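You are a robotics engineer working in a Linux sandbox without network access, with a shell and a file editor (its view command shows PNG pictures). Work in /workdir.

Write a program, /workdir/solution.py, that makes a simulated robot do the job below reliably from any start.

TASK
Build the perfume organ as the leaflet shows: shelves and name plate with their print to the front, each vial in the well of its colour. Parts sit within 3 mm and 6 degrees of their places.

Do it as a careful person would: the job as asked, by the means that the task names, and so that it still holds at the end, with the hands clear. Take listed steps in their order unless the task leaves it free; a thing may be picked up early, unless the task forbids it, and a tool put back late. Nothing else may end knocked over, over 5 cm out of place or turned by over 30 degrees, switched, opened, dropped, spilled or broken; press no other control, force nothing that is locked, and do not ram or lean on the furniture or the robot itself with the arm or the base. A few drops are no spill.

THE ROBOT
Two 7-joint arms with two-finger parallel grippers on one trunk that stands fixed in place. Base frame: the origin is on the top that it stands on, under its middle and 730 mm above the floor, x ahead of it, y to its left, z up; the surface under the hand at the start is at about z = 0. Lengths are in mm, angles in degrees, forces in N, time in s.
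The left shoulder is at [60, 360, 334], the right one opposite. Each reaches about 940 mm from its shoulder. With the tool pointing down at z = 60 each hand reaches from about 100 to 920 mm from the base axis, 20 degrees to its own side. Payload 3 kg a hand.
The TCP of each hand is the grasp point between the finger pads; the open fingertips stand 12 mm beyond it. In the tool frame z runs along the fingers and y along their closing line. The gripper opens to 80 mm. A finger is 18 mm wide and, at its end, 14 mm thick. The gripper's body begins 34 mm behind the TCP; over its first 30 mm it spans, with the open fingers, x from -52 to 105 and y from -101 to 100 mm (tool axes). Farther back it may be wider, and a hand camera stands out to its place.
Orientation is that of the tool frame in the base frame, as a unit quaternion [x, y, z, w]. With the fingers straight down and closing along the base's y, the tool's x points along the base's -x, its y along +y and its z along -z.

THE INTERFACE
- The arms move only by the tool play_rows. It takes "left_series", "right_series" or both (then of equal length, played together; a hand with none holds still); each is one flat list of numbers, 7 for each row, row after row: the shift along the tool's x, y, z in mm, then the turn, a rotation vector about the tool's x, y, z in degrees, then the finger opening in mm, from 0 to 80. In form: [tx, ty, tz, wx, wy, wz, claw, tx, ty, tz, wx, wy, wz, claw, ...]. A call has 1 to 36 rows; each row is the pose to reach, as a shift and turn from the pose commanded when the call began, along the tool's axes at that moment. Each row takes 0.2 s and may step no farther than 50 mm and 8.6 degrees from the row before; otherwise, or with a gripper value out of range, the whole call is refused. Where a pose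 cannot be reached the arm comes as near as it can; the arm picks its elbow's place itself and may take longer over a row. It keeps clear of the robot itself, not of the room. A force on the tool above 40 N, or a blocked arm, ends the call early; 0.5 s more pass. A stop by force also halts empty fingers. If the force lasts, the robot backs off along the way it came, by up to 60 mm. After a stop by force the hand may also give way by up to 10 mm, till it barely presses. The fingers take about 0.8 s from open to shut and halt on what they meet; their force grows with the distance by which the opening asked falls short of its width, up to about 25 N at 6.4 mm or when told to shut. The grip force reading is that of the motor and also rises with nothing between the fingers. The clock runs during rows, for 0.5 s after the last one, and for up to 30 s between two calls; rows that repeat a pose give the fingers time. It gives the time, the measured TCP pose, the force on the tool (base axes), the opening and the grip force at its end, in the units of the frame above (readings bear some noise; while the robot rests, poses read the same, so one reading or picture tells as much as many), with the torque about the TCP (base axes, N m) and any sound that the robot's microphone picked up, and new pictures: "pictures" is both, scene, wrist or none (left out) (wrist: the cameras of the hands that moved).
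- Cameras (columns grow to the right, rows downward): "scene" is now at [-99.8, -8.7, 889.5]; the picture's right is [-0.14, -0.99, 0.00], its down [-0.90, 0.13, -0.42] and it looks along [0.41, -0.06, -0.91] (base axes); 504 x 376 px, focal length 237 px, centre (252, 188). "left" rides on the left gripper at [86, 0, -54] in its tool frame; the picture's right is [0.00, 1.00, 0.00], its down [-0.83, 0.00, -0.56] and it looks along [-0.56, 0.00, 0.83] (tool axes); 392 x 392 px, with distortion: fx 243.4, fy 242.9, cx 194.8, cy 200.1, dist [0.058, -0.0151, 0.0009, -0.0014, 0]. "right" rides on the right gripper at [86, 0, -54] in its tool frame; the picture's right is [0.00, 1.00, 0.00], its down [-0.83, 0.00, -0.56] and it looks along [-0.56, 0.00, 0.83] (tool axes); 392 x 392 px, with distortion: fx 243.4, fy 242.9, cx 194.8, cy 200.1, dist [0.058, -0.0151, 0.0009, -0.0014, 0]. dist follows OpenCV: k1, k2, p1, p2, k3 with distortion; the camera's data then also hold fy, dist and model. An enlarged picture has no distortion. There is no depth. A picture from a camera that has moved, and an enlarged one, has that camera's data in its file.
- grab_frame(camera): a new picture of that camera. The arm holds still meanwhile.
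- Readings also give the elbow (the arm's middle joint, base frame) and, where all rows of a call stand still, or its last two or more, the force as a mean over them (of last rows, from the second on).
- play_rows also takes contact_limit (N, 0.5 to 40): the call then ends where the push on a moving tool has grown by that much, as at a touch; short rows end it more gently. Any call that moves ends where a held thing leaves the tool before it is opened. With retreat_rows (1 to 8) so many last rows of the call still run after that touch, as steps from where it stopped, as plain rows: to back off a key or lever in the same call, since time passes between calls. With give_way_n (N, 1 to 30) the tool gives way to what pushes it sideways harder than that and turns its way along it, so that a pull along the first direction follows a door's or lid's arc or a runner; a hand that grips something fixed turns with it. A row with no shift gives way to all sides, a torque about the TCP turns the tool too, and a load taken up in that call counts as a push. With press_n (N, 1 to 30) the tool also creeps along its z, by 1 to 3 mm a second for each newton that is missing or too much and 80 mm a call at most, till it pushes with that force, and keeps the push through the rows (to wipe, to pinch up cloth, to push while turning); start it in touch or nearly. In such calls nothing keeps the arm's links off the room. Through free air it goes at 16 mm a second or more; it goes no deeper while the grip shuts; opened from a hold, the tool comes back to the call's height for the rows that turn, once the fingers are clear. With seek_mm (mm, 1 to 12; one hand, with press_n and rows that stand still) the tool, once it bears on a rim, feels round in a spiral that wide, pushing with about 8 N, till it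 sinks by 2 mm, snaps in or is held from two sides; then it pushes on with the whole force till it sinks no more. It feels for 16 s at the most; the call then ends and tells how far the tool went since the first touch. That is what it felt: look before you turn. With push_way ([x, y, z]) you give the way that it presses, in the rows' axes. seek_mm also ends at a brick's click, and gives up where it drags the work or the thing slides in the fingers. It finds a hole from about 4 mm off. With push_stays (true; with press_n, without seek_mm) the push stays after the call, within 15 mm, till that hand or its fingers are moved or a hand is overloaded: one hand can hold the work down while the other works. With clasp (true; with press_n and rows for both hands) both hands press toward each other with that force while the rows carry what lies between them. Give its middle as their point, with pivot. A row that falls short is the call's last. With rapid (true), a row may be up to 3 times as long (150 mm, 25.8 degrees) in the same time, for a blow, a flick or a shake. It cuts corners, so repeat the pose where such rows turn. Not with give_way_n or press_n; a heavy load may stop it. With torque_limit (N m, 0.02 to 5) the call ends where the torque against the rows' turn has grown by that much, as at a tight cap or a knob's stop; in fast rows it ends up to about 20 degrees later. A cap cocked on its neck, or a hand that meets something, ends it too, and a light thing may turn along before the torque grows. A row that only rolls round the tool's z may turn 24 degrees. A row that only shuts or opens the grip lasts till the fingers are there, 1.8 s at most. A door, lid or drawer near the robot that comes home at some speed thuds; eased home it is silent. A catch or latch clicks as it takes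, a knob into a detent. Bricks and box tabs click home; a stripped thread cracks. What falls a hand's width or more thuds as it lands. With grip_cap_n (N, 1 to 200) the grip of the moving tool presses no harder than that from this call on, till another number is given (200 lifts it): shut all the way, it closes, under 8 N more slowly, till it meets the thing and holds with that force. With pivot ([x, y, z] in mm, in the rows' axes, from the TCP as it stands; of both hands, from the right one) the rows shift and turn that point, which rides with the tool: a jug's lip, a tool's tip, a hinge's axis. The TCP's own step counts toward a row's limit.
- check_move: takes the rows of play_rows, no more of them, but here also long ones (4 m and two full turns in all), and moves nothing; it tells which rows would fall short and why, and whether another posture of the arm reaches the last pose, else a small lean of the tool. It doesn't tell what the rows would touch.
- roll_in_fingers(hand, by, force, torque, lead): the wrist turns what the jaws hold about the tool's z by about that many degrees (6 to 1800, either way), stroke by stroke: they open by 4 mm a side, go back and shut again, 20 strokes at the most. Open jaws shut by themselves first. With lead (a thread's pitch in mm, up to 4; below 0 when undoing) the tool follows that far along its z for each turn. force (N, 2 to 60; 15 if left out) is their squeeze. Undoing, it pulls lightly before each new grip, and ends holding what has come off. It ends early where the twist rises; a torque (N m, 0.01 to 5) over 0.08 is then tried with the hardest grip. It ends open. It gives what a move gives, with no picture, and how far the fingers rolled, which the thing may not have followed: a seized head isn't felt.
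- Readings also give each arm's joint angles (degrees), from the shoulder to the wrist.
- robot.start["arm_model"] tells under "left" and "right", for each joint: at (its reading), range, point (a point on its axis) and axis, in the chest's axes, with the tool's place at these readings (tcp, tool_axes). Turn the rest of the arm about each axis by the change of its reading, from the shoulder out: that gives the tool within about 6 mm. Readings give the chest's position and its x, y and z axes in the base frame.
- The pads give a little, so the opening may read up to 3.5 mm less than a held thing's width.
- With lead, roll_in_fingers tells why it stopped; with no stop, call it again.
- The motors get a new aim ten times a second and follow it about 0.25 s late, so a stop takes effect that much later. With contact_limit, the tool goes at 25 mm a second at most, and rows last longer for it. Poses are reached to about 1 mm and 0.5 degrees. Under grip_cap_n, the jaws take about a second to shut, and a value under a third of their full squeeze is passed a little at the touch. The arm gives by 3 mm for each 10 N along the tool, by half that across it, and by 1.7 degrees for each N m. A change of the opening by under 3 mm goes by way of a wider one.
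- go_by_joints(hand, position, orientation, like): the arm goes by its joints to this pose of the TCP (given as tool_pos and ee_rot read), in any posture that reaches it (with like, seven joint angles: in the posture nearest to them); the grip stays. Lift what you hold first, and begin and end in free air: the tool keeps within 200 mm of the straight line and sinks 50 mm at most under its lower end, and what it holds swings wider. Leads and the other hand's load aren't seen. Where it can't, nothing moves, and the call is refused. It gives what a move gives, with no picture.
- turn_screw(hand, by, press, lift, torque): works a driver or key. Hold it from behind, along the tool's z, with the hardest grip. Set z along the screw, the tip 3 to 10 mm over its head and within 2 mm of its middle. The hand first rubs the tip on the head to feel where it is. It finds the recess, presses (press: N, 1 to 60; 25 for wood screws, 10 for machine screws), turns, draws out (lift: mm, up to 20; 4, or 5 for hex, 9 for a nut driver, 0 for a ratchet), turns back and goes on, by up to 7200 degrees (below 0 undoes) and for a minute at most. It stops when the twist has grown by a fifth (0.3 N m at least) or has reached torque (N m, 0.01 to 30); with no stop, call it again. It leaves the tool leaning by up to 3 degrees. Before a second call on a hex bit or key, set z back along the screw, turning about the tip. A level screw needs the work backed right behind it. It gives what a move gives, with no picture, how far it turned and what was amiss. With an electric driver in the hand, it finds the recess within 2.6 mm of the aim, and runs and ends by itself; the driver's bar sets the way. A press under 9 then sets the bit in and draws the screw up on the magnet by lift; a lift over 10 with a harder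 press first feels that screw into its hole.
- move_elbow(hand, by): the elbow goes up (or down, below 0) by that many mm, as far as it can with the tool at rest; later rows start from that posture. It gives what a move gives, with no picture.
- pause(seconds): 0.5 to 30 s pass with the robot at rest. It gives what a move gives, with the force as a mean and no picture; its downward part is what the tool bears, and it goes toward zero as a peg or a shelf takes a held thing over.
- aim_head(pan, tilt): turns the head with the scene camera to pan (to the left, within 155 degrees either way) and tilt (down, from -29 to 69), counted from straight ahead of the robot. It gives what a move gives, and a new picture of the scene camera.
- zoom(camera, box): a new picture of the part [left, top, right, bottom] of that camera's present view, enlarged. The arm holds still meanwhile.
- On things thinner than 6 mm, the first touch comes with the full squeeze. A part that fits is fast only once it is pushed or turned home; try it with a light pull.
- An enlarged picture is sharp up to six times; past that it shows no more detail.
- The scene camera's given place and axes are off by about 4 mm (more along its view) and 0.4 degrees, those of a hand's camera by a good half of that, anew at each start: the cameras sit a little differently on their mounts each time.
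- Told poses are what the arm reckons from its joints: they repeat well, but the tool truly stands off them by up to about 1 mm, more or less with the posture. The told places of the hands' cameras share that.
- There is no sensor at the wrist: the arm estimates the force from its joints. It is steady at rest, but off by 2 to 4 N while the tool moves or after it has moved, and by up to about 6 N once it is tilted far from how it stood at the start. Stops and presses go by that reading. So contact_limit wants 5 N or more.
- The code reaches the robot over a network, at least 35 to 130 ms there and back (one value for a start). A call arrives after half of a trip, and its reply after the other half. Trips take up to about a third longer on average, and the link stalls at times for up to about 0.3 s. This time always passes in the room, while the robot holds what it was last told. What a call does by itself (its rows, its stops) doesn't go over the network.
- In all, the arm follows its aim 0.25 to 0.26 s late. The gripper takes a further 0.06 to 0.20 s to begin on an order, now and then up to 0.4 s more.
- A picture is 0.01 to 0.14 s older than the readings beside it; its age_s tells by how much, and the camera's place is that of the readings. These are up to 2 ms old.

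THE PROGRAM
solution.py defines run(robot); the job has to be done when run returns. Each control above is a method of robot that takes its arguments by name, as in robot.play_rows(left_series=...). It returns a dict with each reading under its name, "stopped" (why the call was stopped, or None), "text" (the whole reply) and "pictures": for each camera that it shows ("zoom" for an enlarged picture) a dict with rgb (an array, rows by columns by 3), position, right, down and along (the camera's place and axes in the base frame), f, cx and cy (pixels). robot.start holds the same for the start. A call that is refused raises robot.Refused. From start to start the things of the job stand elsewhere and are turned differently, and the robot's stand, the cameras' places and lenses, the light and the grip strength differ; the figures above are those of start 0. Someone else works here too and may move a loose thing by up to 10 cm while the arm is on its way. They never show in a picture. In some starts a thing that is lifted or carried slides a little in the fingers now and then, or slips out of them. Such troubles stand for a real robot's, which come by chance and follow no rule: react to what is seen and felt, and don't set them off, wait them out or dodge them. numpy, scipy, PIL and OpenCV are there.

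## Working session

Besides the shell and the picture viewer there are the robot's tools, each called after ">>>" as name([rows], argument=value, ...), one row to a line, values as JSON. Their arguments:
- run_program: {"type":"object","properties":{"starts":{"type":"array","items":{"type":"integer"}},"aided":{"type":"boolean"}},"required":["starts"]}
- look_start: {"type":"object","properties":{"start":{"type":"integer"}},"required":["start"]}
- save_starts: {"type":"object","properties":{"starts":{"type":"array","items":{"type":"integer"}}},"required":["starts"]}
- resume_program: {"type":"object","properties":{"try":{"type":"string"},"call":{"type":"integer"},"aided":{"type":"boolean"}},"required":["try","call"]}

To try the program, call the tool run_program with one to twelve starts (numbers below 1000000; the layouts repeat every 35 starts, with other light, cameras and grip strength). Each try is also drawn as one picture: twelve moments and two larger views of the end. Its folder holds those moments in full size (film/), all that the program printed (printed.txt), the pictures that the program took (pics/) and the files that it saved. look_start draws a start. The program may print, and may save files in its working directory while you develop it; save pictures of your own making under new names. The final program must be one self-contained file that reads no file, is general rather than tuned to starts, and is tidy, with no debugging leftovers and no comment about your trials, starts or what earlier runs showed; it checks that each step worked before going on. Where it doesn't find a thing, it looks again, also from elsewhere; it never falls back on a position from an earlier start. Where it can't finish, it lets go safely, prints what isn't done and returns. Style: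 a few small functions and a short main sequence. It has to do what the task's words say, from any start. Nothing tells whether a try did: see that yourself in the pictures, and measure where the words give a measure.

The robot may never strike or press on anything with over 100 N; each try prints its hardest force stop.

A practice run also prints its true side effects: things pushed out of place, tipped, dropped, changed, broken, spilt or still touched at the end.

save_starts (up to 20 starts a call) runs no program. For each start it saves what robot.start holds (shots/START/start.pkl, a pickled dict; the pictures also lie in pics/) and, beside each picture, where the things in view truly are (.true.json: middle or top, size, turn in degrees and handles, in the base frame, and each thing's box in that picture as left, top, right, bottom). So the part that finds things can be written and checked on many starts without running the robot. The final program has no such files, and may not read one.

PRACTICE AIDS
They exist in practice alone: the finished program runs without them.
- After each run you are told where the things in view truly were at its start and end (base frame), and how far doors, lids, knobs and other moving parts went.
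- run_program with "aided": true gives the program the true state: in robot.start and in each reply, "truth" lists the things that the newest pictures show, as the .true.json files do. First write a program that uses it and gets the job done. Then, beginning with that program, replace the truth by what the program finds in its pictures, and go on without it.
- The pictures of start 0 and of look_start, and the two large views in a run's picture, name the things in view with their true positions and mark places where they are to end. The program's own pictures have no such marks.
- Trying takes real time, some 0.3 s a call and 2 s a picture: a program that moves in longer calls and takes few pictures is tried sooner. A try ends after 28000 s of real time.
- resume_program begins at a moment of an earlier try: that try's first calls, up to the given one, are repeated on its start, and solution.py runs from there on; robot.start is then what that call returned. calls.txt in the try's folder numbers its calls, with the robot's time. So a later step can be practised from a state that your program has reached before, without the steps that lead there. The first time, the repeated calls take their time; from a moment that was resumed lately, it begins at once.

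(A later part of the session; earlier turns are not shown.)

```bash
cd /workdir; cat src/e_arm.py src/f_parts.py
```

```text
# ---------------------------------------------------------------- the arms

WRIST, LENS = np.array([[0, 0, -220], [86, 0, -54]])  # in the tool's frame


class Trouble(Exception):
    """A step did not go as planned."""


@lru_cache(maxsize=None)
def hand_shape(gap):
    """The hand in the tool's frame, with its fingers, body, motor, camera and wrist."""
    g = gap / 2
    finger = [(-9, 9, g, g + 14.5, -6, 12), (-10, 10, g + 5, g + 20, -14, -6), (-10.5, 10.5, g + 5, g + 26, -34, -14)]
    other = [(x0, x1, -y1, -y0, z0, z1) for x0, x1, y0, y1, z0, z1 in finger]
    return Shape(boxes=finger + other + [(-19, 19, -95, 95, -45, -34), (-22, 22, -101, 101, -110, -45),
                                         (-52, -22, -17, 17, -82, -45), (72, 108, -22, 22, -84, -48),
                                         (22, 80, -12, 12, -105, -65)], rods=[(0, 0, 46, -300, -95)])


def pad_shape(gap):
    """Those edges of the two finger pads that show sharply in the hand's camera."""
    edges = [((8.9, 1, 9.3), (8.9, 8.5, 9.3)), ((8.9, 9.5, 8.3), (8.9, 9.5, -5.8)), ((8.9, 8.5, -5.8), (8.9, 0, -5.8)),
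             ((8.9, 0, -5.8), (-8.9, 0, -5.8)), ((-8.9, 0, -5.8), (-8.9, 7.5, -5.8))]
    return Shape(boxes=[(-8.8, 8.8, y, y + 9, -5.7, 9) for y in (-gap / 2 - 9, gap / 2)],
                 edges=[line(*(np.array(e) + [0, gap / 2, 0]) * [1, s, 1], 0.6) for e in edges for s in (-1, 1)])


class Chain:
    """The joints of an arm, to tell beforehand how freely it reaches a pose."""

    def __init__(self, start, name):
        model = start["arm_model"][name]
        self.at = np.radians(model["at"])
        self.low, self.high = np.radians(model["range"]).T
        self.points, self.axes = np.add(model["point"], start["chest position"]), unit(np.array(model["axis"]))
        self.tool = shift(*np.add(model["tcp"], start["chest position"]))
        self.tool[:3, :3] = np.transpose(model["tool_axes"])

    def forward(self, joints):
        """The tool's pose and how it moves with each joint."""
        links = [np.eye(4)]
        for point, spin in zip(self.points, Rotation.from_rotvec(self.axes * (joints - self.at)[:, None]).as_matrix()):
            link = shift(*(point - spin @ point))
            link[:3, :3] = spin
            links.append(links[-1] @ link)
        pose, links = links[-1] @ self.tool, np.array(links[:-1])
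        points, axes = (np.einsum("kij,kj->ki", links[:, :3, :3], v) for v in (self.points, self.axes))
        return pose, np.vstack([np.cross(axes, pose[:3, 3] - points - links[:, :3, 3]).T / 300, axes.T])

    def solve(self, goal, joints, rounds):
        """The joints for the goal, and how far (degrees) they stay from their limits; below zero if out of reach."""
        for k in range(rounds):
            pose, slopes = self.forward(joints)
            miss = np.r_[(goal - pose)[:3, 3] / 300, Rotation.from_matrix(goal[:3, :3] @ pose[:3, :3].T).as_rotvec()]
            back = slopes.T @ np.linalg.inv(slopes @ slopes.T + 1e-4 * np.eye(6))
            urge = 0.02 / np.maximum(self.high - joints, 0.05) ** 2 - 0.02 / np.maximum(joints - self.low, 0.05) ** 2
            urge = np.clip(urge + joints * [0, 0, 0.1, 0, 0.2, 0, 0], -0.2, 0.2) * (k < rounds - 3)
            change = back @ miss - urge + back @ slopes @ urge
            joints = np.clip(joints + change / max(1, 2 * np.abs(change).max()), self.low, self.high)
        margin = np.degrees(np.minimum(joints - self.low, self.high - joints).min())
        return joints, margin if norm(miss) < 0.005 else -300 * norm(miss)

    def ease_at(self, goal):
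        """The joints' margin at the goal and on the way up from it."""
        x, y, _ = goal[:3, 3] - self.points[0]
        seeds = [np.r_[np.arctan2(y, x) * self.axes[0, 2], np.radians([10, 0, 130, 0, 40, roll])] for roll in (-150, 60)]
        joints, ease = max((self.solve(goal, seed, 24) for seed in seeds), key=lambda found: found[1])
        return min(ease, self.solve(shift(z=85) @ goal, joints, 12)[1]) if ease > 0 else ease

    def ease_along(self, poses, joints):
        least = np.inf
        for pose in poses:
            joints, margin = self.solve(pose, joints, 6)
            if (least := min(least, margin)) < 0:
                break
        return least

    def arc(self, a, b, laps):
        """Poses from a to b, the wrist going round the shoulder and the tool turning so many laps more than it has to."""
        (ra, wa), (rb, wb) = ((np.hypot(x, y), np.arctan2(y, x)) for x, y, _ in (carry(p, WRIST) - self.points[0] for p in (a, b)))
        yaw = wrap(heading(b) - heading(a)) + 360 * laps
        lean = between(a, turn(z=-yaw) @ b)[3:]
        n = int(max(norm([ra - rb, max(ra, rb) * (wa - wb), (a - b)[2, 3]]) / 38, (abs(yaw) + norm(lean)) / 7.5)) + 1
        poses = []
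        for t in np.arange(1, n + 1) / n:
            r, w, ahead, _, z = np.r_[ra, wa, a[:3, 3]] * (1 - t) + np.r_[rb, wb, b[:3, 3]] * t
            pose = turn(z=yaw * t) @ a @ turn(*lean * t)
            x, y, _ = self.points[0] + [r * np.cos(w), r * np.sin(w), 0] - pose[:3, :3] @ WRIST
            pose[:3, 3] = min(x, max(ahead, 450)), y, z
            poses += straight([a, *poses][-1], pose, 48, 8.3)
        return poses or [b]


class Arm:
    def __init__(self, robot, name):
        self.robot, self.name, self.chain = robot, name, Chain(robot.start, name)
        self.opening, self.load = 80.0, None
        self.read(robot.start)
        self.aim = self.pose
        self.camera = Camera(robot, name, robot.start["pictures"][name])
        self.mount = inv(self.pose) @ self.camera.whole.pose
        self.shoulder = self.chain.points[0]

    @property
    def rest(self):
        """Where the hand is out of the head camera's way; with a load it stays over the table."""
        outward = np.sign(self.shoulder[1])
        if not self.load:
            return shift(220, 800 * outward, 420) @ downward(180 + 60 * outward)
        x, y, _ = self.aim[:3, 3] - self.shoulder
        pose = turn(z=-np.degrees(np.arctan2(y, x))) @ self.aim
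        pose[:3, 3] = 440, 360 * outward, 230
        return pose

    @property
    def holds(self):
        return bool(self.load) and abs(self.gap - self.load.grip.width) < 3.8

    def read(self, reply):
        self.pose = shift(*reply[self.name + "_tool_pos"])
        self.pose[:3, :3] = Rotation.from_quat(reply[self.name + "_ee_rot"]).as_matrix()
        self.gap, self.force = reply[self.name + "_finger_gap"], np.array(reply[self.name + "_ft_force"])
        self.joints = np.radians(reply[self.name + "_joint angles"])
        if self.load:
            self.load.part.pose = self.pose @ self.load.hold

    def rows(self, poses):
        series, last = [], np.zeros(3)
        for pose in poses:
            six = between(self.aim, pose)
            last = min((six[3:] + 360 * k * unit(six[3:]) for k in (-1, 0, 1)), key=lambda spin: norm(spin - last))
            series += [*six[:3], *last, self.opening]
        return {self.name + "_series": [float(v) for v in series]}

    def play(self, poses, opening=None, **options):
        """Runs through the poses; returns why it stopped early, if it did."""
        self.opening = self.opening if opening is None else opening
        while poses:
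            n = len(list(itertools.takewhile(lambda p: norm(between(self.aim, p)[3:]) < 160, poses[:36])))
            reply = self.robot.play_rows(**self.rows(poses[:n]), **options)
            self.read(reply)
            miss = between(poses[n - 1], self.pose)
            if reply["stopped"] or norm(miss) > 25:
                self.aim = self.pose
                return reply["stopped"] or f"the {self.name} arm falls short"
            self.aim, poses = poses[n - 1] @ step(miss * (0.5 if norm(miss) < 1.5 else 1.0)), poses[n:]
        return None

    def follow(self, poses, **options):
        if why := self.play(poses, **options):
            raise Trouble(why)

    def glide(self, goal, pitch=30.0, **options):
        return self.play(straight(self.aim, goal, pitch, pitch / 4.3) + [goal], **options)

    def grip(self, opening):
        self.play([self.aim] * 2, opening)

    def reaches(self, poses):
        poses = poses[:-1][::len(poses) // 30 + 1] + poses[-1:]
        return "every row is in reach" in self.robot.check_move(**self.rows(poses))["text"]

    def look(self, points):
        view = self.camera.enlarge(self.pose @ self.mount, points)
        self.pose = view.pose @ inv(self.mount @ self.camera.correction)
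        return view

    def calibrate(self):
        """Finds how the camera truly sits on the hand, from where the finger pads show."""
        self.grip(70.0)
        pads = pad_shape(self.gap)
        views = [self.look(carry(self.pose, corners * 1.1)) for corners in np.split(pads.corners, 2)]
        for view in views:
            view.pose = self.pose @ self.mount
        seen, share = fit(pads, self.pose, views, spread(2.5, 0.03))
        if share > 0.4:
            self.camera.correction = inv(seen @ self.mount) @ self.pose @ self.mount


# ---------------------------------------------------------------- the parts, their places and how to hold them

@dataclass(eq=False)
class Grip:
    pose: np.ndarray  # of the tool, in the part's frame
    width: float
    opening: float
    cost: float = 0.0
    corner: np.ndarray = None  # of the part, that enters a slot first; x points out of the part
    righting: float = 0.0  # the share of a part's tilt that the closing fingers take away

    def stance(self, pose):
        """The part's pose once the fingers have closed on it."""
        roll = np.degrees(np.arctan2(pose[2, 1], pose[2, 2]))
        return pose @ shift(z=SHELF_TOP / 2) @ turn(x=-roll * self.righting) @ shift(z=-SHELF_TOP / 2)

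    def upon(self, pose):
        return self.stance(pose) @ self.pose


@dataclass(eq=False)
class Part:
    name: str
    shape: Shape
    place: np.ndarray  # in the base's frame
    grips: list = ()
    rests_on: tuple = ()
    depth: float = 0.0  # how far it sinks into or onto what it rests on before it is let go
    entry: tuple = (0, 0, 0, 0, 0, 0)  # where it is let go, seen from its place
    rests: tuple = (shift(z=8),)  # how it may lie about
    roll: float = 1.5  # how far it may then be tipped about its x
    pose: np.ndarray = None
    done: bool = False
    attempts: tuple = ()  # the arms and grips that have failed to get it
    placed_with: tuple = None  # the arm and the grip

    @property
    def solid(self):
        return self.shape, self.pose

    @property
    def corners(self):
        return carry(self.pose, self.shape.corners)

    @property
    def seat(self):
        """Its place, as the things that it rests on stand now."""
        seats = [under.pose @ inv(under.place) @ self.place for under in self.rests_on]
        if len(seats) == 1:
            return seats[0]
        a, b = (carry(seat, np.array([x, 0, 0])) for seat, x in zip(seats, (-SIDE_X, SIDE_X)))
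        return shift(*(a + b) / 2) @ turn(z=np.degrees(np.arctan2(*(b - a)[1::-1])))

    @property
    def goal(self):
        return self.seat @ step(self.entry)

    @property
    def seated(self):
        miss = between(*(pose @ shift(*self.shape.middle) for pose in (self.seat, self.pose)))
        return norm(miss[:3]) < 3 and norm(miss[3:6 if len(self.shape.boxes) else 5]) < 6


@dataclass(eq=False)
class Load:
    part: Part
    grip: Grip
    tries: int = 0

    @property
    def hold(self):
        """The part's pose in the tool's frame."""
        return inv(self.grip.pose)


def base_grips():
    """The open fingertips just short of one of its edges, to push it."""
    return [Grip(turn(z=edge) @ shift(half + 16, aside, 18) @ turn(y=-lean) @ downward(yaw), 80, 80, lean / 15)
            for edge, half in ((0, 115), (90, 92), (180, 115), (270, 92))
            for aside in (0, -30, 30, -60, 60) for lean in (0, 23) for yaw in (0, 180)]


def side_grips():
    return [Grip(shift(0, 33, STEP_Z[0] - 7) @ downward(yaw) @ turn(y=lean), 8, 24, cost + abs(lean) / 8,
                 shift(y=66) @ turn(z=90))
            for yaw, cost in ((90, 0), (-90, 2)) for lean in (0, -20, 20)]


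def shelf_grips():
    """With a finger in each of two wells, or else across the shelf."""
    return [Grip(shift(x, 0, SHELF_TOP + 3) @ downward(yaw), 27.4, 41.5, cost)
            for x in (-28, 28) for yaw, cost in ((-90, 0), (90, 2))] \
        + [Grip(shift(x, 0, SHELF_TOP + 2) @ downward(yaw) @ turn(y=lean), 42, 54, 10 + abs(lean) / 8 + abs(x) / 15, righting=0.6)
           for x in (0, -45, 45, -85, 85) for yaw in (0, 180) for lean in (0, -20, 20, -40, 40)]


def vial_grips():
    return [Grip(shift(z=VIAL_TOP - 5) @ downward(yaw) @ turn(y=lean), 21, 34, abs(lean) / 5 + abs(aside) ** 0.5)
            for lean in (0, 25) for aside in (0, -20, 20, -55, 55, 90) for yaw in (aside - 90, aside + 90)]


def plate_grips():
    """By one end, with the hand leaning out past the vials."""
    return [Grip(end @ shift(-4, 0, PLATE_TOP + 2) @ downward(180) @ turn(y=34), 6, 16, 0, end)
            for end in (turn(z=yaw) @ shift(x=70) for yaw in (0, 180))]


def make_kit():
    """The parts in the leaflet's order. The name plate is let go half in and tipped forward, and slides home."""
    base = Part("base", base_shape(), np.eye(4), base_grips(), rests=(np.eye(4),), done=True)
    sides = [Part(f"{name} side", side_shape(), shift(x, SIDE_Y, SLOT_FLOOR), side_grips(), (base,), 10, rests=(shift(z=4),))
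             for name, x in (("left", -SIDE_X), ("right", SIDE_X))]
    shelves = [Part(f"{colour} shelf", shelf_shape(colour), shift(0, SIDE_Y + y, SLOT_FLOOR + z), shelf_grips(), sides, PEG, roll=10)
               for colour, y, z in zip(LEAFLET, STEP_Y, STEP_Z)]
    vials = [Part(f"{colour} vial", vial_shape(colour), shelf.place @ shift(x, 0, WELL_FLOOR), vial_grips(), (shelf,), 10)
             for shelf, colours in zip(shelves, LEAFLET.values()) for colour, x in zip(colours, WELL_X)]
    plate = Part("name plate", plate_shape(), shift(0, PLATE_Y, PLATE_FLOOR), plate_grips(), (base,), 4,
                 entry=(0, 0.2, 5, 12, 0, 0), rests=(shift(z=4),))
    return [base, *sides, *shelves, *vials, plate]


def joined(parts):
    """One solid of parts that sit at their places."""
    shapes = [(part.shape, part.place[:3, 3]) for part in parts]
    return Shape(np.vstack([s.boxes + at[:, None] for s, at in shapes]),
                 np.vstack([s.rods + [x, y, 0, z, z] for s, (x, y, z) in shapes]),
                 [s.edges + np.pad(at, (0, 3)) for s, at in shapes], [s.spots + np.pad(at, (0, 6)) for s, at in shapes])


def level(pose):
    return shift(*pose[:3, 3]) @ turn(z=heading(pose))
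```

```bash
cd /workdir; cat src/g_bench.py
```

```text
# ---------------------------------------------------------------- getting about

LIFT, HOVER = 30, 70
TABLE = Shape(boxes=[(-100, 740, -500, 480, -50, 0)]), np.eye(4)
FIXTURES = [(Shape(boxes=[(735, 800, -900, 900, 0, 900)]), np.eye(4)),  # the wall
            (Shape(boxes=[(0, 200, -260, 260, -100, 260)]), shift(x=535) @ turn(y=33)),  # the leaflet
            (Shape(boxes=[(-150, 72, -30, 30, 80, 125)], rods=[(-10, 0, 55, 0, 400)]
                   + [(60, y, 95, 0, 420) for y in (-360, 360)]), np.eye(4))]  # the robot's mast and shoulders


class Room:
    """Where the parts are, and the arms' ways between them. One arm works while the other waits aside."""

    def __init__(self, robot):
        self.parts = make_kit()
        self.base = self.parts[0]
        self.arms = [Arm(robot, name) for name in ("left", "right")]
        self.busy = None

    @property
    def holder(self):
        return next((arm for arm in self.arms if arm.load), None)

    def solids(self, *but):
        return [p.solid for p in self.parts if p.pose is not None and p not in but]

    def is_clear(self, arm, tool, load, fixtures):
        """Whether the hand and its load stay well off everything else."""
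        others = self.solids(load and load.part) + fixtures + [TABLE]
        moving = [(hand_shape(arm.opening), tool)] + ([(load.part.shape, tool @ load.hold)] if load else [])
        return all(clearance(shape, pose, others, 12) >= 12 for shape, pose in moving)

    def way_to(self, arm, goal, load=None, lead=(), tail=()):
        """The lowest clear way up, over and down to the goal, between a lead and a tail; None if there is none.
        If need be, it first draws the load away from the robot."""
        start, refusals = [arm.aim, *lead][-1], 0
        for away, rise in itertools.product((0, 90) if load else [0], range(0, 251, 25)):
            a, b = (shift(z=max(0, rise + min(start[2, 3], goal[2, 3]) - p[2, 3])) @ p for p in (start, goal))
            for laps in (0, -1, 1) if refusals < 3 and self.is_clear(arm, a, load, []) else ():
                out, cruise = straight(a, shift(x=away) @ a), arm.chain.arc(shift(x=away) @ a, b, laps)
                way = [*lead, *straight(start, a), *out, *cruise, *straight(b, goal), goal, *tail]
                if arm.chain.ease_along(way, arm.joints) < 2:
                    continue
                if not all(self.is_clear(arm, p, load, FIXTURES) for p in out[1:] + cruise):
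                    break
                if arm.reaches(way):
                    return way
                refusals += 1
        return None

    def travel(self, arm, goal):
        way = self.way_to(arm, goal, arm.load)
        if not way:
            raise Trouble(f"the {arm.name} arm finds no way")
        arm.follow(way)

    def call_up(self, arm):
        if self.busy and arm is not self.busy:
            self.travel(self.busy, self.busy.rest)
        self.busy = arm

    def rate(self, part, pose, options=None):
        """Those options (arm, grip) that suit the part at that pose, and how well."""
        others, rated, gaps = self.solids(part) + FIXTURES + [TABLE], {}, {}
        for arm, grip in itertools.product(self.arms, part.grips) if options is None else options:
            tool = grip.upon(pose)
            if grip not in gaps:
                gaps[grip] = clearance(hand_shape(grip.opening), tool, others, 8)
            crowding = max([280, 230] - norm((carry(tool, np.array([WRIST, LENS])) - arm.shoulder * [1, -1, 1])[:, :2]))
            if gaps[grip] > 1.5 and crowding < 85 and (ease := arm.chain.ease_at(tool)) > 4:
                rated[arm, grip] = min(ease, 16) + gaps[grip] - grip.cost - max(crowding, 0) / 6 + 3 * (arm is self.busy)
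        return rated

    def choose(self, part, here, target):
        """The best of the options rated here that also takes the part to the target, or None. Those that fail
        are marked down."""
        there = self.rate(part, target, here)
        for arm, grip in sorted(there, key=lambda option: -min(here[option], there[option]))[:4]:
            self.call_up(arm)
            lead, tool = [], grip.upon(part.pose)
            if not arm.load:
                arm.opening = grip.opening
                lead = self.way_to(arm, tool @ shift(z=-45), tail=[tool, shift(z=LIFT) @ tool])
            if lead is not None and self.way_to(arm, shift(z=HOVER) @ target @ grip.pose, Load(part, grip), lead,
                                                [target @ grip.pose]):
                return arm, grip
            here[arm, grip] -= 15 if lead is not None else 100
        return None


# ---------------------------------------------------------------- looking

TILES = [rectangle(x, y, 0, 160, 250) for x in (180, 480) for y in (-250, 250)]


class Lookout(Room):
    def __init__(self, robot):
        super().__init__(robot)
        self.head = Camera(robot, "scene", robot.aim_head(pan=0, tilt=63)["pictures"]["scene"])
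        self.plan = None

    def move_organ(self, after):
        """Takes note that the base is at that pose, with all that is built on it."""
        for part in self.parts[1:]:
            if part.done:
                part.pose = level(after) @ inv(self.base.pose) @ part.pose
        self.base.pose = level(after)

    def look_down(self):
        self.call_up(None)
        self.plan = Plan([self.head.enlarge(self.head.whole.pose, tile, 0) for tile in TILES])
        return self.plan

    def plans(self):
        """The table as the head sees it and then, if the hands are empty, as each of them does from its side."""
        yield self.look_down()
        for arm in () if self.holder else self.arms:
            self.call_up(arm)
            self.travel(arm, shift(430, arm.shoulder[1], 330) @ downward(90 * np.sign(arm.shoulder[1])))
            yield Plan([arm.look(tile) for tile in TILES])

    def survey(self):
        """Looks for the organ and the loose parts. What does not show is left where it was last seen."""
        loose = [] if self.holder else [part for part in self.parts if not part.done]
        missing, found = {part: part.pose for part in sorted(loose, key=lambda p: -len(p.rests_on) - len(p.shape.rods))}, False
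        for plan in self.plans():
            found = found or self.find_organ(plan)
            for part in list(missing):
                doubt = spread((3, 3, 1.5), (part.roll, part.roll / 3 + 1, 2))
                pose = plan.locate(part.shape, part.rests, doubt, self.solids(*missing) + FIXTURES, missing[part])
                if pose is not None:
                    part.pose = pose
                    del missing[part]
            if found and not missing:
                break
        if self.base.pose is None:
            raise Trouble("the base is not to be seen")

    def find_organ(self, plan):
        """Finds the base with what is built on it; of these parts, the topmost are in doubt unless they show."""
        built = [part for part in self.parts if part.done]
        pose = plan.locate(joined(built), self.base.rests, spread((3, 3, 1), (0.3, 0.3, 1.5)), FIXTURES, self.base.pose)
        if pose is None:
            return False
        self.move_organ(pose)
        for part in () if self.holder else built[1:]:
            if not any(part in other.rests_on for other in built):
                part.done = plan.judge(part.shape, part.pose, spread(3, 1), self.solids(part))[0] > 0
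        return True

    def face_labels(self):
        """The vials come packed with their labels facing the same way as the sides."""
        for part in self.parts:
            if "vial" in part.name and part.pose is not None and self.parts[1].pose is not None:
                part.pose = part.pose @ turn(z=heading(self.parts[1].pose) - heading(part.pose))

    def refit(self, part, views, doubt, arm, guess=None):
        solids = self.solids(part) + [(hand_shape(arm.gap), arm.pose)]
        return fit(part.shape, part.pose if guess is None else guess, views, doubt, solids)

    def inspect(self, arm, part, tool, guesses):
        """The pose of the part, which is near one of the guesses, as seen from two places above the tool's pose."""
        self.call_up(arm)
        views = []
        for x, y in ((0, -35), (0, 35), (0, 0), (-35, 0), (35, 0)):
            if len(views) < 2 and (way := self.way_to(arm, shift(z=85) @ tool @ shift(x, y))):
                arm.follow(way)
                views.append(arm.look(part.corners))
        fits = [self.refit(part, views, spread(5, (part.roll / 2 + 1, 2, 3)), arm, guess) for guess in guesses]
        pose, share = max(fits, key=lambda f: f[1] + hue_match(part.shape, f[0], views, self.solids(part)))
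        if share < 0.45:
            part.pose = part.pose if part is self.base else None
            raise Trouble(f"the {part.name} is not where it was")
        return pose

    def sight(self, arm, part, view, doubt):
        pose, share = self.refit(part, [view], doubt, arm)
        if share < 0.45:
            raise Trouble(f"the {part.name} is not where it was")
        return pose

    def sight_seat(self, arm, doubt):
        """Looks at what the load is to rest on."""
        unders = arm.load.part.rests_on
        anchor = unders[0] if len(unders) == 1 else self.base
        view = arm.look(anchor.corners)
        anchor.pose = level(anchor.pose)
        pose = self.sight(arm, anchor, view, spread((doubt, doubt, 1), (0.25, 0.25, doubt / 3)))
        self.move_organ(level(pose) @ inv(anchor.pose) @ self.base.pose)
        for under in unders:
            if under is not anchor:
                under.pose, _ = self.refit(under, [view], spread(0.7, (0.3, 0.3, 0.4)), arm)

    def sight_load(self, arm):
        """Looks how the load lies in the hand, where it may have slid along the pads or turned between them."""
        part, grip, axes = arm.load.part, arm.load.grip, np.kron(np.eye(2), arm.load.hold[:3, :3])
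        view = arm.look(part.corners)
        part.pose, share = self.refit(part, [view], axes.T @ spread((4, 0.3, 5), (0.3, 5, 0.3)) @ axes, arm,
                                      arm.pose @ arm.load.hold)
        if share > 0.45:
            arm.load.grip = replace(grip, pose=inv(part.pose) @ arm.pose)
        return share > 0.45


# ---------------------------------------------------------------- building

class Bench(Lookout):
    def get_ready(self):
        for arm in self.arms:
            self.travel(arm, arm.rest)
            arm.calibrate()
        self.survey()
        self.face_labels()

    def free_slide(self, wanted):
        """The greater part of that shift that the base can make over bare table."""
        rim = carry(self.base.pose, loop(rectangle(0, 0, 0, 118, 95), 8.0)[:, :3])
        for share in np.linspace(20 / norm(wanted), 1, 30):
            points = rim + share * wanted
            if not self.plan.bare(points[self.base.shape.distance(carry(inv(self.base.pose), points)) > 12]):
                break
        return share * wanted

    def make_room(self):
        """Pushes the base to where the hands have room on all its sides."""
        base, pose = self.base, self.base.pose
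        wanted = 350 - 35 * pose[1, 0] - pose[0, 3]
        if abs(wanted) < 60 or self.holder:
            return
        slide = max((self.free_slide(wanted * np.array([1, slope, 0])) for slope in (0, -0.15, 0.15)), key=lambda s: abs(s[0]))
        behind = {grip: aside for grip in base.grips for at in [(pose @ grip.pose - pose)[:3, 3]]
                  if at @ slide < 0 and (aside := abs(np.cross(at, unit(slide))[2])) < 75}
        options = self.rate(base, pose, itertools.product(self.arms, behind))
        options = {(arm, grip): rating - behind[grip] / 5 for (arm, grip), rating in options.items()}
        if norm(slide) > 30 and (choice := self.choose(base, options, shift(*slide) @ pose)):
            self.push(*choice, slide if behind[choice[1]] < 45 else 45 * unit(slide))
            self.survey()
            if norm((base.pose - pose)[:3, 3]) > 20:
                self.make_room()

    def push(self, arm, grip, slide):
        self.move_organ(self.inspect(arm, self.base, self.base.pose @ grip.pose, [self.base.pose]))
        self.travel(arm, self.base.pose @ grip.pose @ shift(z=-45))
        if not arm.glide(self.base.pose @ grip.pose, 3, contact_limit=7):
            arm.glide(shift(*slide) @ arm.aim, 5, contact_limit=25)
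            arm.glide(shift(*-8 * unit(slide)) @ arm.aim, 4)

    def bare_spots(self, part):
        """Poses in which the part can stand on the bare table or a bare tray, those in the middle first."""
        half = np.ptp(part.shape.corners, axis=0)[:2] / 2 + 10
        ground = np.array([[x, y, 0] for x in np.arange(-half[0], half[0], 3) for y in np.arange(-half[1], half[1], 3)])
        for x, y in sorted(itertools.product(range(150, 520, 40), range(-400, 401, 50)), key=lambda p: np.hypot(p[0] - 350, p[1])):
            for pose in (shift(x, y, z) @ turn(z=yaw) for z in (0, TRAY_TOP) for yaw in range(0, 360, 45)):
                if self.plan.bare(carry(pose, ground), pose[2, 3]) and clearance(part.shape, pose, self.solids(part) + FIXTURES) > 20:
                    yield pose

    def halts(self, part, here):
        """Bare spots to which an option rated here can take the part and from which another takes it home."""
        home, rated = self.rate(part, part.goal), []
        first, second = (sorted(options, key=options.get)[-6:] for options in (here, home))
        for spot in self.bare_spots(part) if first and second else ():
            if sum(worth > 9 for worth, _ in rated) < 12 and (onward := self.rate(part, spot, second)) and (there := self.rate(part, spot, first)):
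                rated.append((min(max(min(onward[o], home[o]) for o in onward), max(there.values()) + 10), spot))
        return [spot for _, spot in sorted(rated, key=lambda r: -round(r[0] / 2))[:12]]

    def route(self, part):
        """An arm and a grip for the part, and the spot where it changes grips if that one cannot bring it home."""
        holder, failed = self.holder, [arm for arm, _ in part.attempts]
        here = {(holder, holder.load.grip): 0} if holder else self.rate(part, part.pose)
        here = {o: rating - 8 * part.attempts.count(o) for o, rating in here.items() if failed.count(o[0]) < 2} or here
        if not (holder and holder.load.tries > 1) and (choice := self.choose(part, here, part.goal)):
            return *choice, None
        self.look_down()
        for spot in self.halts(part, here):
            if choice := self.choose(part, here, spot):
                return *choice, spot
        raise Trouble(f"no hand can bring the {part.name} to its place")

    def pick(self, arm, part, grip):
        self.travel(arm, grip.upon(part.pose) @ shift(z=-45))
        part.pose = self.sight(arm, part, arm.look(part.corners), spread((1, 1, 0.3), 0.3))
        tool = grip.upon(part.pose)
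        if why := arm.glide(tool @ shift(z=-14), 10) or arm.glide(tool, 2.5, contact_limit=7):
            raise Trouble(why)
        arm.grip(0.0)
        if abs(arm.gap - grip.width) > 3.8:
            arm.grip(grip.opening)
            raise Trouble(f"the fingers missed the {part.name}")
        part.attempts = ()
        arm.load = Load(part, replace(grip, pose=inv(grip.stance(part.pose)) @ arm.pose, righting=0))
        arm.follow(straight(arm.aim, shift(z=LIFT) @ arm.aim, 5) + [shift(z=LIFT) @ arm.aim])
        if not arm.holds:
            raise Trouble(f"the {part.name} has slipped")

    def fetch(self, part):
        """Gets the part into a hand, after a close look. Returns that arm and the spot where it changes grips."""
        for _ in range(3):
            arm, grip, spot = self.route(part)
            if arm.load:
                return arm, spot
            part.attempts += ((arm, grip),)
            guess = part.pose
            twins = [guess @ turn(z=180)] if "shelf" in part.name else []
            part.pose = self.inspect(arm, part, grip.upon(guess), [guess, *twins])
            here = self.rate(part, part.pose, [(arm, grip)])
            if norm(between(guess, part.pose)) < 25 and self.choose(part, here, part.goal if spot is None else spot):
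                self.pick(arm, part, grip)
                return arm, spot
        raise Trouble(f"the {part.name} cannot be got into a good grip")

    def release(self, arm):
        load, arm.load = arm.load, None
        arm.grip(load.grip.opening)
        arm.glide(arm.aim @ shift(z=-30), 6)

    def set_down(self, arm, spot):
        self.travel(arm, shift(z=HOVER) @ spot @ arm.load.grip.pose)
        self.sight_load(arm)
        arm.follow(straight(arm.aim, shift(z=20) @ spot @ arm.load.grip.pose, 10, 3))
        arm.glide(shift(z=-6) @ spot @ arm.load.grip.pose, 2, contact_limit=5)
        self.release(arm)

    def sink(self, arm, tool, above):
        """Lowers the hand to the tool's pose; where its load meets a rim, it tries a little to the side."""
        for k in range(10):
            aside = shift(*0.5 * np.sqrt(k) * np.array([np.cos(2.4 * k), np.sin(2.4 * k)]))
            arm.glide(shift(z=above) @ aside @ tool, 3)
            arm.glide(shift(z=-1) @ aside @ tool, 1.0, contact_limit=5)
            if not arm.holds:
                raise Trouble(f"the {arm.load.part.name} has slipped")
            if (arm.pose - tool)[2, 3] < 1.5:
                return aside
        raise Trouble(f"the {arm.load.part.name} does not go in")

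    def line_up(self, arm):
        """Brings the load to just above its place, looking at both on the way."""
        load, part = arm.load, arm.load.part
        self.travel(arm, shift(z=HOVER) @ part.goal @ load.grip.pose)
        for doubt in (4, 1):
            self.sight_seat(arm, doubt)
            if not self.sight_load(arm) or not self.rate(part, part.goal, [(arm, load.grip)]):
                raise Trouble(f"the {part.name} lies badly in the hand")
            if doubt > 1:
                arm.follow(straight(arm.aim, shift(z=part.depth + 14) @ part.goal @ load.grip.pose, 15, 3))

    def put(self, arm):
        arm.load.tries += 1
        self.line_up(arm)
        part, grip = arm.load.part, arm.load.grip
        if grip.corner is None:
            aside = self.sink(arm, shift(z=part.depth - 5) @ part.goal @ grip.pose, 8)
            arm.glide(shift(z=-1.5) @ aside @ part.goal @ grip.pose, 1.2, contact_limit=5)
        else:
            def corner_at(x, z, tilt):
                return shift(z=z) @ part.goal @ grip.corner @ shift(x) @ turn(y=tilt) @ inv(grip.corner) @ grip.pose
            aside = self.sink(arm, corner_at(-2.5, part.depth - 4, 3), 7)
            arm.glide(aside @ corner_at(0.8, part.depth - 4, 3), 1.5)
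            arm.glide(aside @ corner_at(0.8, part.depth - 4, 0), 1.5)
            arm.glide(aside @ corner_at(0.3, -1.5, 0), 1.0, contact_limit=5)
        part.placed_with = arm, grip
        self.release(arm)

    def bring(self, part):
        """Takes the part to its place, by way of a bare spot if need be."""
        for _ in range(3):
            arm, spot = self.fetch(part)
            if spot is None:
                return self.put(arm)
            self.set_down(arm, spot)
        raise Trouble(f"the {part.name} cannot be got into a good grip")

    def install(self, part):
        """Sees to it that the part sits in its place. Tells whether it had to be moved."""
        if part.pose is None:
            raise Trouble(f"the {part.name} is not to be seen")
        if moved := bool(self.holder or not (part.placed_with and part.seated)):
            self.bring(part)
        arm, grip = part.placed_with
        part.pose = self.inspect(arm, part, part.goal @ grip.pose, [part.seat, shift(z=part.depth) @ part.goal])
        part.done = part.seated
        if not part.done:
            raise Trouble(f"the {part.name} does not sit right")
        return moved

    def take_stock(self):
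        """Feels whether the load is still in the hand, and looks where everything is."""
        if arm := self.holder:
            arm.grip(0.0)
            if arm.gap < 2:
                arm.load.part.pose, arm.load = None, None
        self.survey()

    def clear_away(self):
        """Sets down what a hand still holds, and takes the hands out of the way."""
        if arm := self.holder:
            part, here = arm.load.part, {(arm, arm.load.grip): 0}
            spot = next((spot for spot in self.bare_spots(part) if self.choose(part, here, spot)), None)
            if spot is not None:
                self.set_down(arm, spot)
        self.call_up(None)


def run(robot):
    bench, setbacks = Bench(robot), []
    while setbacks.count(sum(part.done for part in bench.parts)) < 5 and len(setbacks) < 25:
        try:
            bench.take_stock() if bench.plan else bench.get_ready()
            bench.make_room()
            if not any([bench.install(part) for part in bench.parts if not part.done]):
                break
        except (Trouble, robot.Refused) as why:
            print(why)
        setbacks.append(sum(part.done for part in bench.parts))
    bench.clear_away()
    print("not done:", [part.name for part in bench.parts if not part.done])
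```

```bash
cd /workdir; cat src/c_fit.py src/d_search.py
```

```text
# ---------------------------------------------------------------- fitting a solid to the edges in pictures

def sample(image, pixels):
    at = (pixels - 0.5).astype(np.float32).reshape(len(pixels), -1, 2)
    return cv2.remap(image, at, None, cv2.INTER_LINEAR, borderMode=cv2.BORDER_REPLICATE).reshape(*pixels.shape[:-1], -1)


class View:
    """A picture without distortion and the pose of its camera (x right, y down, z along)."""

    def __init__(self, picture):
        self.rgb = picture["rgb"].astype(np.float32)
        self.f, self.centre = picture["f"], np.array([picture["cx"], picture["cy"]])
        self.size = np.array(self.rgb.shape[1::-1])
        self.pose = shift(*picture["position"])
        self.pose[:3, :3] = Rotation.from_matrix(np.array([picture[k] for k in ("right", "down", "along")]).T).as_matrix()

    @property
    def eye(self):
        return self.pose[:3, 3]

    def pixels(self, points):
        p = (points - self.eye) @ self.pose[:3, :3]
        return self.f * p[..., :2] / np.maximum(p[..., 2:], 1.0) + self.centre

    def shows(self, pixels, margin=3):
        return ((pixels > margin) & (pixels < self.size - margin)).all(-1)


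class Camera:
    def __init__(self, robot, name, picture):
        self.robot, self.name, self.whole, self.correction = robot, name, View(picture), np.eye(4)

    def enlarge(self, pose, points, margin=14):
        """A new picture of the part of the view that holds the points, the camera being at about that pose."""
        self.whole.pose, size = pose, self.whole.size
        pixels = np.clip(self.whole.pixels(points), 0, size)
        half = size * np.clip(((np.ptp(pixels, axis=0) / 2 + margin) / size).max(), 1 / 12, 0.5)
        middle = np.clip((pixels.min(0) + pixels.max(0)) / 2, half, size - half)
        reply = self.robot.zoom(camera=self.name, box=[float(v) for v in (*(middle - half), *(middle + half))])
        view = View(reply["pictures"]["zoom"])
        view.pose = view.pose @ self.correction
        return view


def spread(shifts, turns):
    """The covariance of a pose whose shifts and turns are in doubt by that much."""
    return np.diag(np.r_[np.ones(3) * shifts, np.ones(3) * turns] ** 2)


def in_sight(points, eye, solids):
    """Which points no solid (shape, pose) hides from the eye."""
    rays = points[:, None] + unit(eye - points)[:, None] * np.r_[1.2, 2.5:20:2.5, 20:220:4.0][:, None]
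    seen = np.ones(len(points), bool)
    for shape, pose in solids:
        local = carry(inv(pose), rays)
        near = ((local > shape.corners.min(0)) & (local < shape.corners.max(0))).all(-1)
        near &= norm(rays - points[:, None]) < norm(eye - points)[:, None] - 25
        seen[np.nonzero(near)[0][shape.distance(local[near]) < -0.05]] = False
    return seen


def telling_edges(shape, pose, view, solids):
    """The solid's edge samples that show in the view on their own: their places on it, pixels and directions."""
    outline = shape.outline(carry(inv(pose), view.eye))
    points = carry(pose, outline[:, :3])
    keep = view.shows(view.pixels(points))
    keep[keep] = in_sight(points[keep], view.eye, [(shape, pose), *solids])
    outline, points = outline[keep], points[keep]
    at = view.pixels(points)
    along = unit(view.pixels(points + 0.1 * outline[:, 3:] @ pose[:3, :3].T) - at)
    lengthwise, across = (np.abs(((at - at[:, None]) * way[:, None]).sum(2)) for way in (along, along[:, ::-1] * [1, -1]))
    near = (lengthwise < 2.7 * view.f / norm(points - view.eye)[:, None]) & (norm(points - points[:, None]) > 4)
    crowded = (near & (across > 0.8) & (across < 3.5) & (np.abs(along @ along.T) > 0.98)).any(1)
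    keep = ~crowded & (points[:, 2] > min(TRAY_TOP + 0.5, carry(pose, shape.corners)[:, 2].max() - 3))
    return outline[keep, :3], at[keep], along[keep]


class Scan:
    """The contrast across each edge sample of a solid, and how the samples move with its pose."""

    def __init__(self, shape, pose, view, solids, reach_mm):
        self.local, self.at, along = telling_edges(shape, pose, view, solids)
        self.view, self.across = view, along[:, ::-1] * [1, -1]
        self.scale = view.f / norm(carry(pose, shape.middle) - view.eye)
        self.reach = int(np.clip(reach_mm * self.scale, 5, 90))
        about = shift(*shape.middle)
        self.slopes = np.array([self.moved(pose @ about @ step(1e-2 * e) @ inv(about)) for e in np.eye(6)]).T * 1e2
        if len(self.at):
            offsets = np.arange(-self.reach, self.reach + 1)[:, None, None] * self.across[:, None, None]
            strip = sample(view.rgb, self.at[:, None, None] + offsets + np.arange(-2, 3)[:, None] * along[:, None, None])
            self.change = norm(gaussian_filter1d(strip.mean(2), 1.0, axis=1, order=1))
            self.contrast = self.change / (self.change + 1.5 + 0.03 * gaussian_filter1d(strip.mean((2, 3)), 2.0, axis=1))

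    def moved(self, pose):
        return ((self.view.pixels(carry(pose, self.local)) - self.at) * self.across).sum(1)

    def agreement(self, sixes, blur):
        """The summed contrast under the samples for each of many small steps of the pose."""
        spread = gaussian_filter1d(maximum_filter1d(self.contrast, 2 * int(blur) + 1, axis=1), max(blur, 0.5), axis=1)
        index = np.clip(np.rint(sixes @ self.slopes.T).astype(int) + self.reach, 0, 2 * self.reach)
        return spread[np.arange(len(spread)), index].sum(1)

    def nearest_edges(self):
        """Offset (px) and contrast of the best edge close to each sample."""
        c, rows = self.change, np.arange(len(self.change))
        peak = (c[:, 1:-1] >= c[:, :-2]) & (c[:, 1:-1] > c[:, 2:])
        offsets = np.arange(1 - self.reach, self.reach)
        k = np.argmax(peak * self.contrast[:, 1:-1] / (1 + (offsets / 3.0) ** 2), 1) + 1
        a, b, d = c[rows, k - 1], c[rows, k], c[rows, k + 1]
        return k - self.reach + 0.5 * (a - d) / np.minimum(a - 2 * b + d, -1e-6), self.contrast[rows, k] * peak[rows, k - 1]


def fit(shape, guess, views, doubt, solids=()):
    """The pose near the guess at which the solid's edges lie on those in the views, and the share of them that do.
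    doubt is the covariance of the guess, in the solid's axes about its middle."""
    about = shift(*shape.middle)
    rng = np.random.default_rng(0)
    sigma = np.sqrt(np.diag(doubt))
    reach = 2.5 * (sigma[:3].max() + np.radians(sigma[3:].max()) * norm(shape.corners - shape.middle).max())
    scans = [s for s in (Scan(shape, guess, v, solids, reach) for v in views) if len(s.at)]
    if sum(len(s.at) for s in scans) < 12:
        return guess, 0.0
    trust = np.linalg.inv(doubt)
    six, cloud = np.zeros(6), doubt * 1.5
    for _ in range(7):
        sixes = np.vstack([six, rng.multivariate_normal(six, cloud, 1500)])
        blurs = [0.25 * np.sqrt(np.mean((s.slopes @ cloud * s.slopes).sum(1))) for s in scans]
        score = sum(s.agreement(sixes, b) for s, b in zip(scans, blurs)) - 0.5 * (sixes @ trust * sixes).sum(1)
        best = sixes[np.argsort(-score)[:40]]
        six, cloud = best[:10].mean(0), np.cov(best.T) + cloud * 0.02
    for tolerance in (2.5, 1.5, 1.0):
        pose = guess @ about @ step(six) @ inv(about)
        scans = [s for s in (Scan(shape, pose, v, solids, 0) for v in views) if len(s.at)]
        if not scans:
            return guess, 0.0
        slopes = np.vstack([s.slopes for s in scans])
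        offsets, contrast = np.hstack([s.nearest_edges() for s in scans])
        change = np.zeros(6)
        for _ in range(8):
            miss = offsets - slopes @ change
            weight = contrast ** 2 / (1 + (miss / tolerance) ** 2) ** 2
            change = np.linalg.solve(slopes.T * weight @ slopes + trust, slopes.T * weight @ offsets - trust @ six)
        six = six + change
    close = np.abs(miss) < 1.0 + 0.25 * np.mean([s.scale for s in scans])
    return guess @ about @ step(six) @ inv(about), float(np.mean(close & (contrast > 0.3)))


# ---------------------------------------------------------------- searching the table for a part

FAR, NEAR, WIDE = 660, 20, 540


def to_lab(rgb):
    return cv2.cvtColor(np.clip(rgb / 255, 0, 1).astype(np.float32), cv2.COLOR_RGB2Lab)


def tint(lab):
    """Colours in a space where shade changes the first number alone."""
    light = lab[..., :1] + 16
    return np.concatenate([30 * np.log(light), 70 * lab[..., 1:] / light], -1)


class Plan(View):
    """Pictures of the table from one place, redrawn at 1 mm a pixel as if the camera looked straight down."""

    def __init__(self, views):
        x, y, z = views[0].eye
        super().__init__(dict(rgb=np.full((FAR - NEAR, 2 * WIDE, 3), 170.0), position=(x, y, z), right=(0, -1, 0),
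                              down=(-1, 0, 0), along=(0, 0, -1), f=z, cx=WIDE - y, cy=FAR - x))
        rows, columns = np.indices(self.rgb.shape[:2]) + 0.5
        table = np.dstack([FAR - rows, WIDE - columns, 0 * rows])
        for view in views:
            pixels = view.pixels(table)
            shown = view.shows(pixels, 1)
            rgb = sample(view.rgb, pixels)[shown]
            grey = rgb[(np.ptp(rgb, axis=1) < 0.2 * rgb.max(1)) & (rgb.sum(1) > np.percentile(rgb.sum(1), 40))]
            self.rgb[shown] = rgb * 170 / np.median(grey, axis=0)
        self.grid = table[30::3, 40:-40:3].reshape(-1, 3)
        self.tints = tint(to_lab(cv2.GaussianBlur(self.rgb, (0, 0), 1.0)))
        slopes = cv2.Sobel(self.tints, -1, 1, 0) + 1j * cv2.Sobel(self.tints, -1, 0, 1)
        twice = (slopes ** 2).sum(2)
        twice /= np.abs(twice) + 50
        self.grain = cv2.GaussianBlur(np.dstack([twice.real, twice.imag]).astype(np.float32), (0, 0), 1.5)

    def bare(self, points, height=0.0):
        """Whether the bare table, or a bare tray at its height, shows at all these points."""
        pixels = self.pixels(points * [1, 1, 0] + [0, 0, height])
        off = np.abs(sample(self.tints, pixels) - tint(np.array(COLOURS["tray" if height else "table"], float))).max(1) > 6.5
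        return self.shows(pixels).all() and off.mean() < (0.01 if height else 0.04)

    def colour_match(self, spots, pose, moves):
        """How well the spots that face the camera have their colours (0 to 1), for each shift of the pose."""
        points, normals = carry(pose, spots[:, :3]) + moves[:, None], spots[:, 3:6] @ pose[:3, :3].T
        facing = np.clip(4 * unit(self.eye - points[:, 0]) @ normals.T - 0.4, 0, 1)
        expected = tint(spots[:, 6:]) - np.outer(1 - np.clip(normals[:, 2], 0, 1), [10, 0, 0])
        seen, hue = sample(self.tints, self.pixels(points)), expected * [0, 1, 1]
        paler = np.clip(((seen - expected) * hue).sum(2) / ((hue ** 2).sum(1) + 1), -0.22, 0.1)
        miss = ((seen - expected - paler[..., None] * hue) ** 2).sum(2)
        return (facing / (1 + miss / 80)).sum(1) / (facing.sum(1) + 1e-6)

    def edge_match(self, edges, pose, moves):
        """How well level edges lie along the picture's edges (-1 to 1), for each shift of the pose."""
        x, y, _ = (edges[:, 3:] @ pose[:3, :3].T).T
        grain = sample(self.grain, self.pixels(carry(pose, edges[:, :3]) + moves[:, None]))
        return (grain * np.c_[x * x - y * y, -2 * x * y]).sum(2).mean(1)

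    def guesses(self, shape, rest):
        """Scores and likely poses of a solid that lies in the resting pose, somewhere and somehow turned."""
        on_top = lambda rows: in_sight(carry(rest, rows[:, :3]) + [0, 0, 5], np.array([0, 0, 3000.0]), [(shape, rest)])
        edges = shape.edges[(np.abs(shape.edges[:, 3:] @ rest[2, :3]) < 0.5) & on_top(shape.edges)]
        edges, spots = edges[np.linspace(0, len(edges) - 1, 48).astype(int)], shape.spots[on_top(shape.spots)]
        anchor = spots[[np.argmax(spots[:, :3] @ rest[2, :3] + 1000 * spots[:, 3:6] @ rest[2, :3])]]
        rest = shift(*-carry(rest, anchor[0, :3])[:2]) @ rest
        match = np.hstack([self.colour_match(anchor, rest, some) for some in np.array_split(self.grid, 4)])
        moves = self.grid[np.argsort(-match)[:np.clip((match > 0.55).sum(), 200, 12000)]]
        for yaw in range(0, 360, 3) if len(shape.boxes) or rest[2, 2] < 0.9 else [-90]:
            pose = turn(z=yaw) @ rest
            colour = self.colour_match(spots, pose, moves)
            keep = np.argsort(-colour)[:len(moves) // 3]
            score = colour[keep] + self.edge_match(edges, pose, moves[keep])
            yield from ((score[k], shift(*moves[keep[k]]) @ pose) for k in np.argsort(-score)[:40])

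    def judge(self, shape, guess, doubt, solids):
        """The fitted pose and its merit, which is 0 unless both its edges and its colours show."""
        pose, share = fit(shape, guess, [self], doubt, solids)
        spots = spots_in_sight(shape, pose, self, solids)
        colour = self.colour_match(spots, pose, np.zeros((1, 3)))[0] if len(spots) else 0
        return (share + colour + hue_match(shape, pose, [self], solids)) * (share > 0.5 and colour > 0.35), pose

    def search(self, shape, rest, doubt, solids):
        """Judges the likeliest poses of a solid that is not where the other solids are."""
        tried = []
        for _, guess in sorted(self.guesses(shape, rest), key=lambda g: -g[0])[:1500]:
            inside = carry(guess, shape.blocks.mean(2))
            if len(tried) < 8 and all(norm(between(guess, other)) > 10 for other in tried) \
                    and all(other.distance(carry(inv(pose), inside)).min() > 1 for other, pose in solids):
                tried.append(guess)
                yield self.judge(shape, guess, doubt, solids)

    def locate(self, shape, rests, doubt, solids, before=None):
        """The pose of a solid, or None. The pose it had before stands unless another fits clearly better."""
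        merit = 0 if before is None else self.judge(shape, before, spread(3, 1), solids)[0]
        found = [(1.12 * merit, before if merit else None)]
        for rest in rests:
            found += self.search(shape, rest, doubt, solids)
            merit, pose = max(found, key=lambda judged: judged[0])
            if merit > 1.55:
                break
        return pose


def spots_in_sight(shape, pose, view, solids):
    points, normals = carry(pose, shape.spots[:, :3]), shape.spots[:, 3:6] @ pose[:3, :3].T
    facing = (unit(view.eye - points) * normals).sum(1) > 0.2
    return shape.spots[facing & view.shows(view.pixels(points))
                       & in_sight(points + 6 * unit(view.eye - points), view.eye, [(shape, pose), *solids])]


def hue_match(shape, pose, views, solids):
    """How far the hues differ from spot to spot as they should; glare and a colour cast do not change its sign."""
    matches = []
    for view in views:
        spots = spots_in_sight(shape, pose, view, solids)
        if len(spots):
            pixels = view.pixels(carry(pose, spots[:, :3]))[:, None] + [[0, 0], [1, 0], [-1, 0], [0, 1], [0, -1]]
            seen, meant = (v[:, 1:] - v[:, 1:].mean(0) for v in (tint(to_lab(sample(view.rgb, pixels)).mean(1)), tint(spots[:, 6:])))
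            matches.append((seen * meant).sum() / ((meant ** 2).sum() + 2000))
    return np.mean(matches or [0])
```

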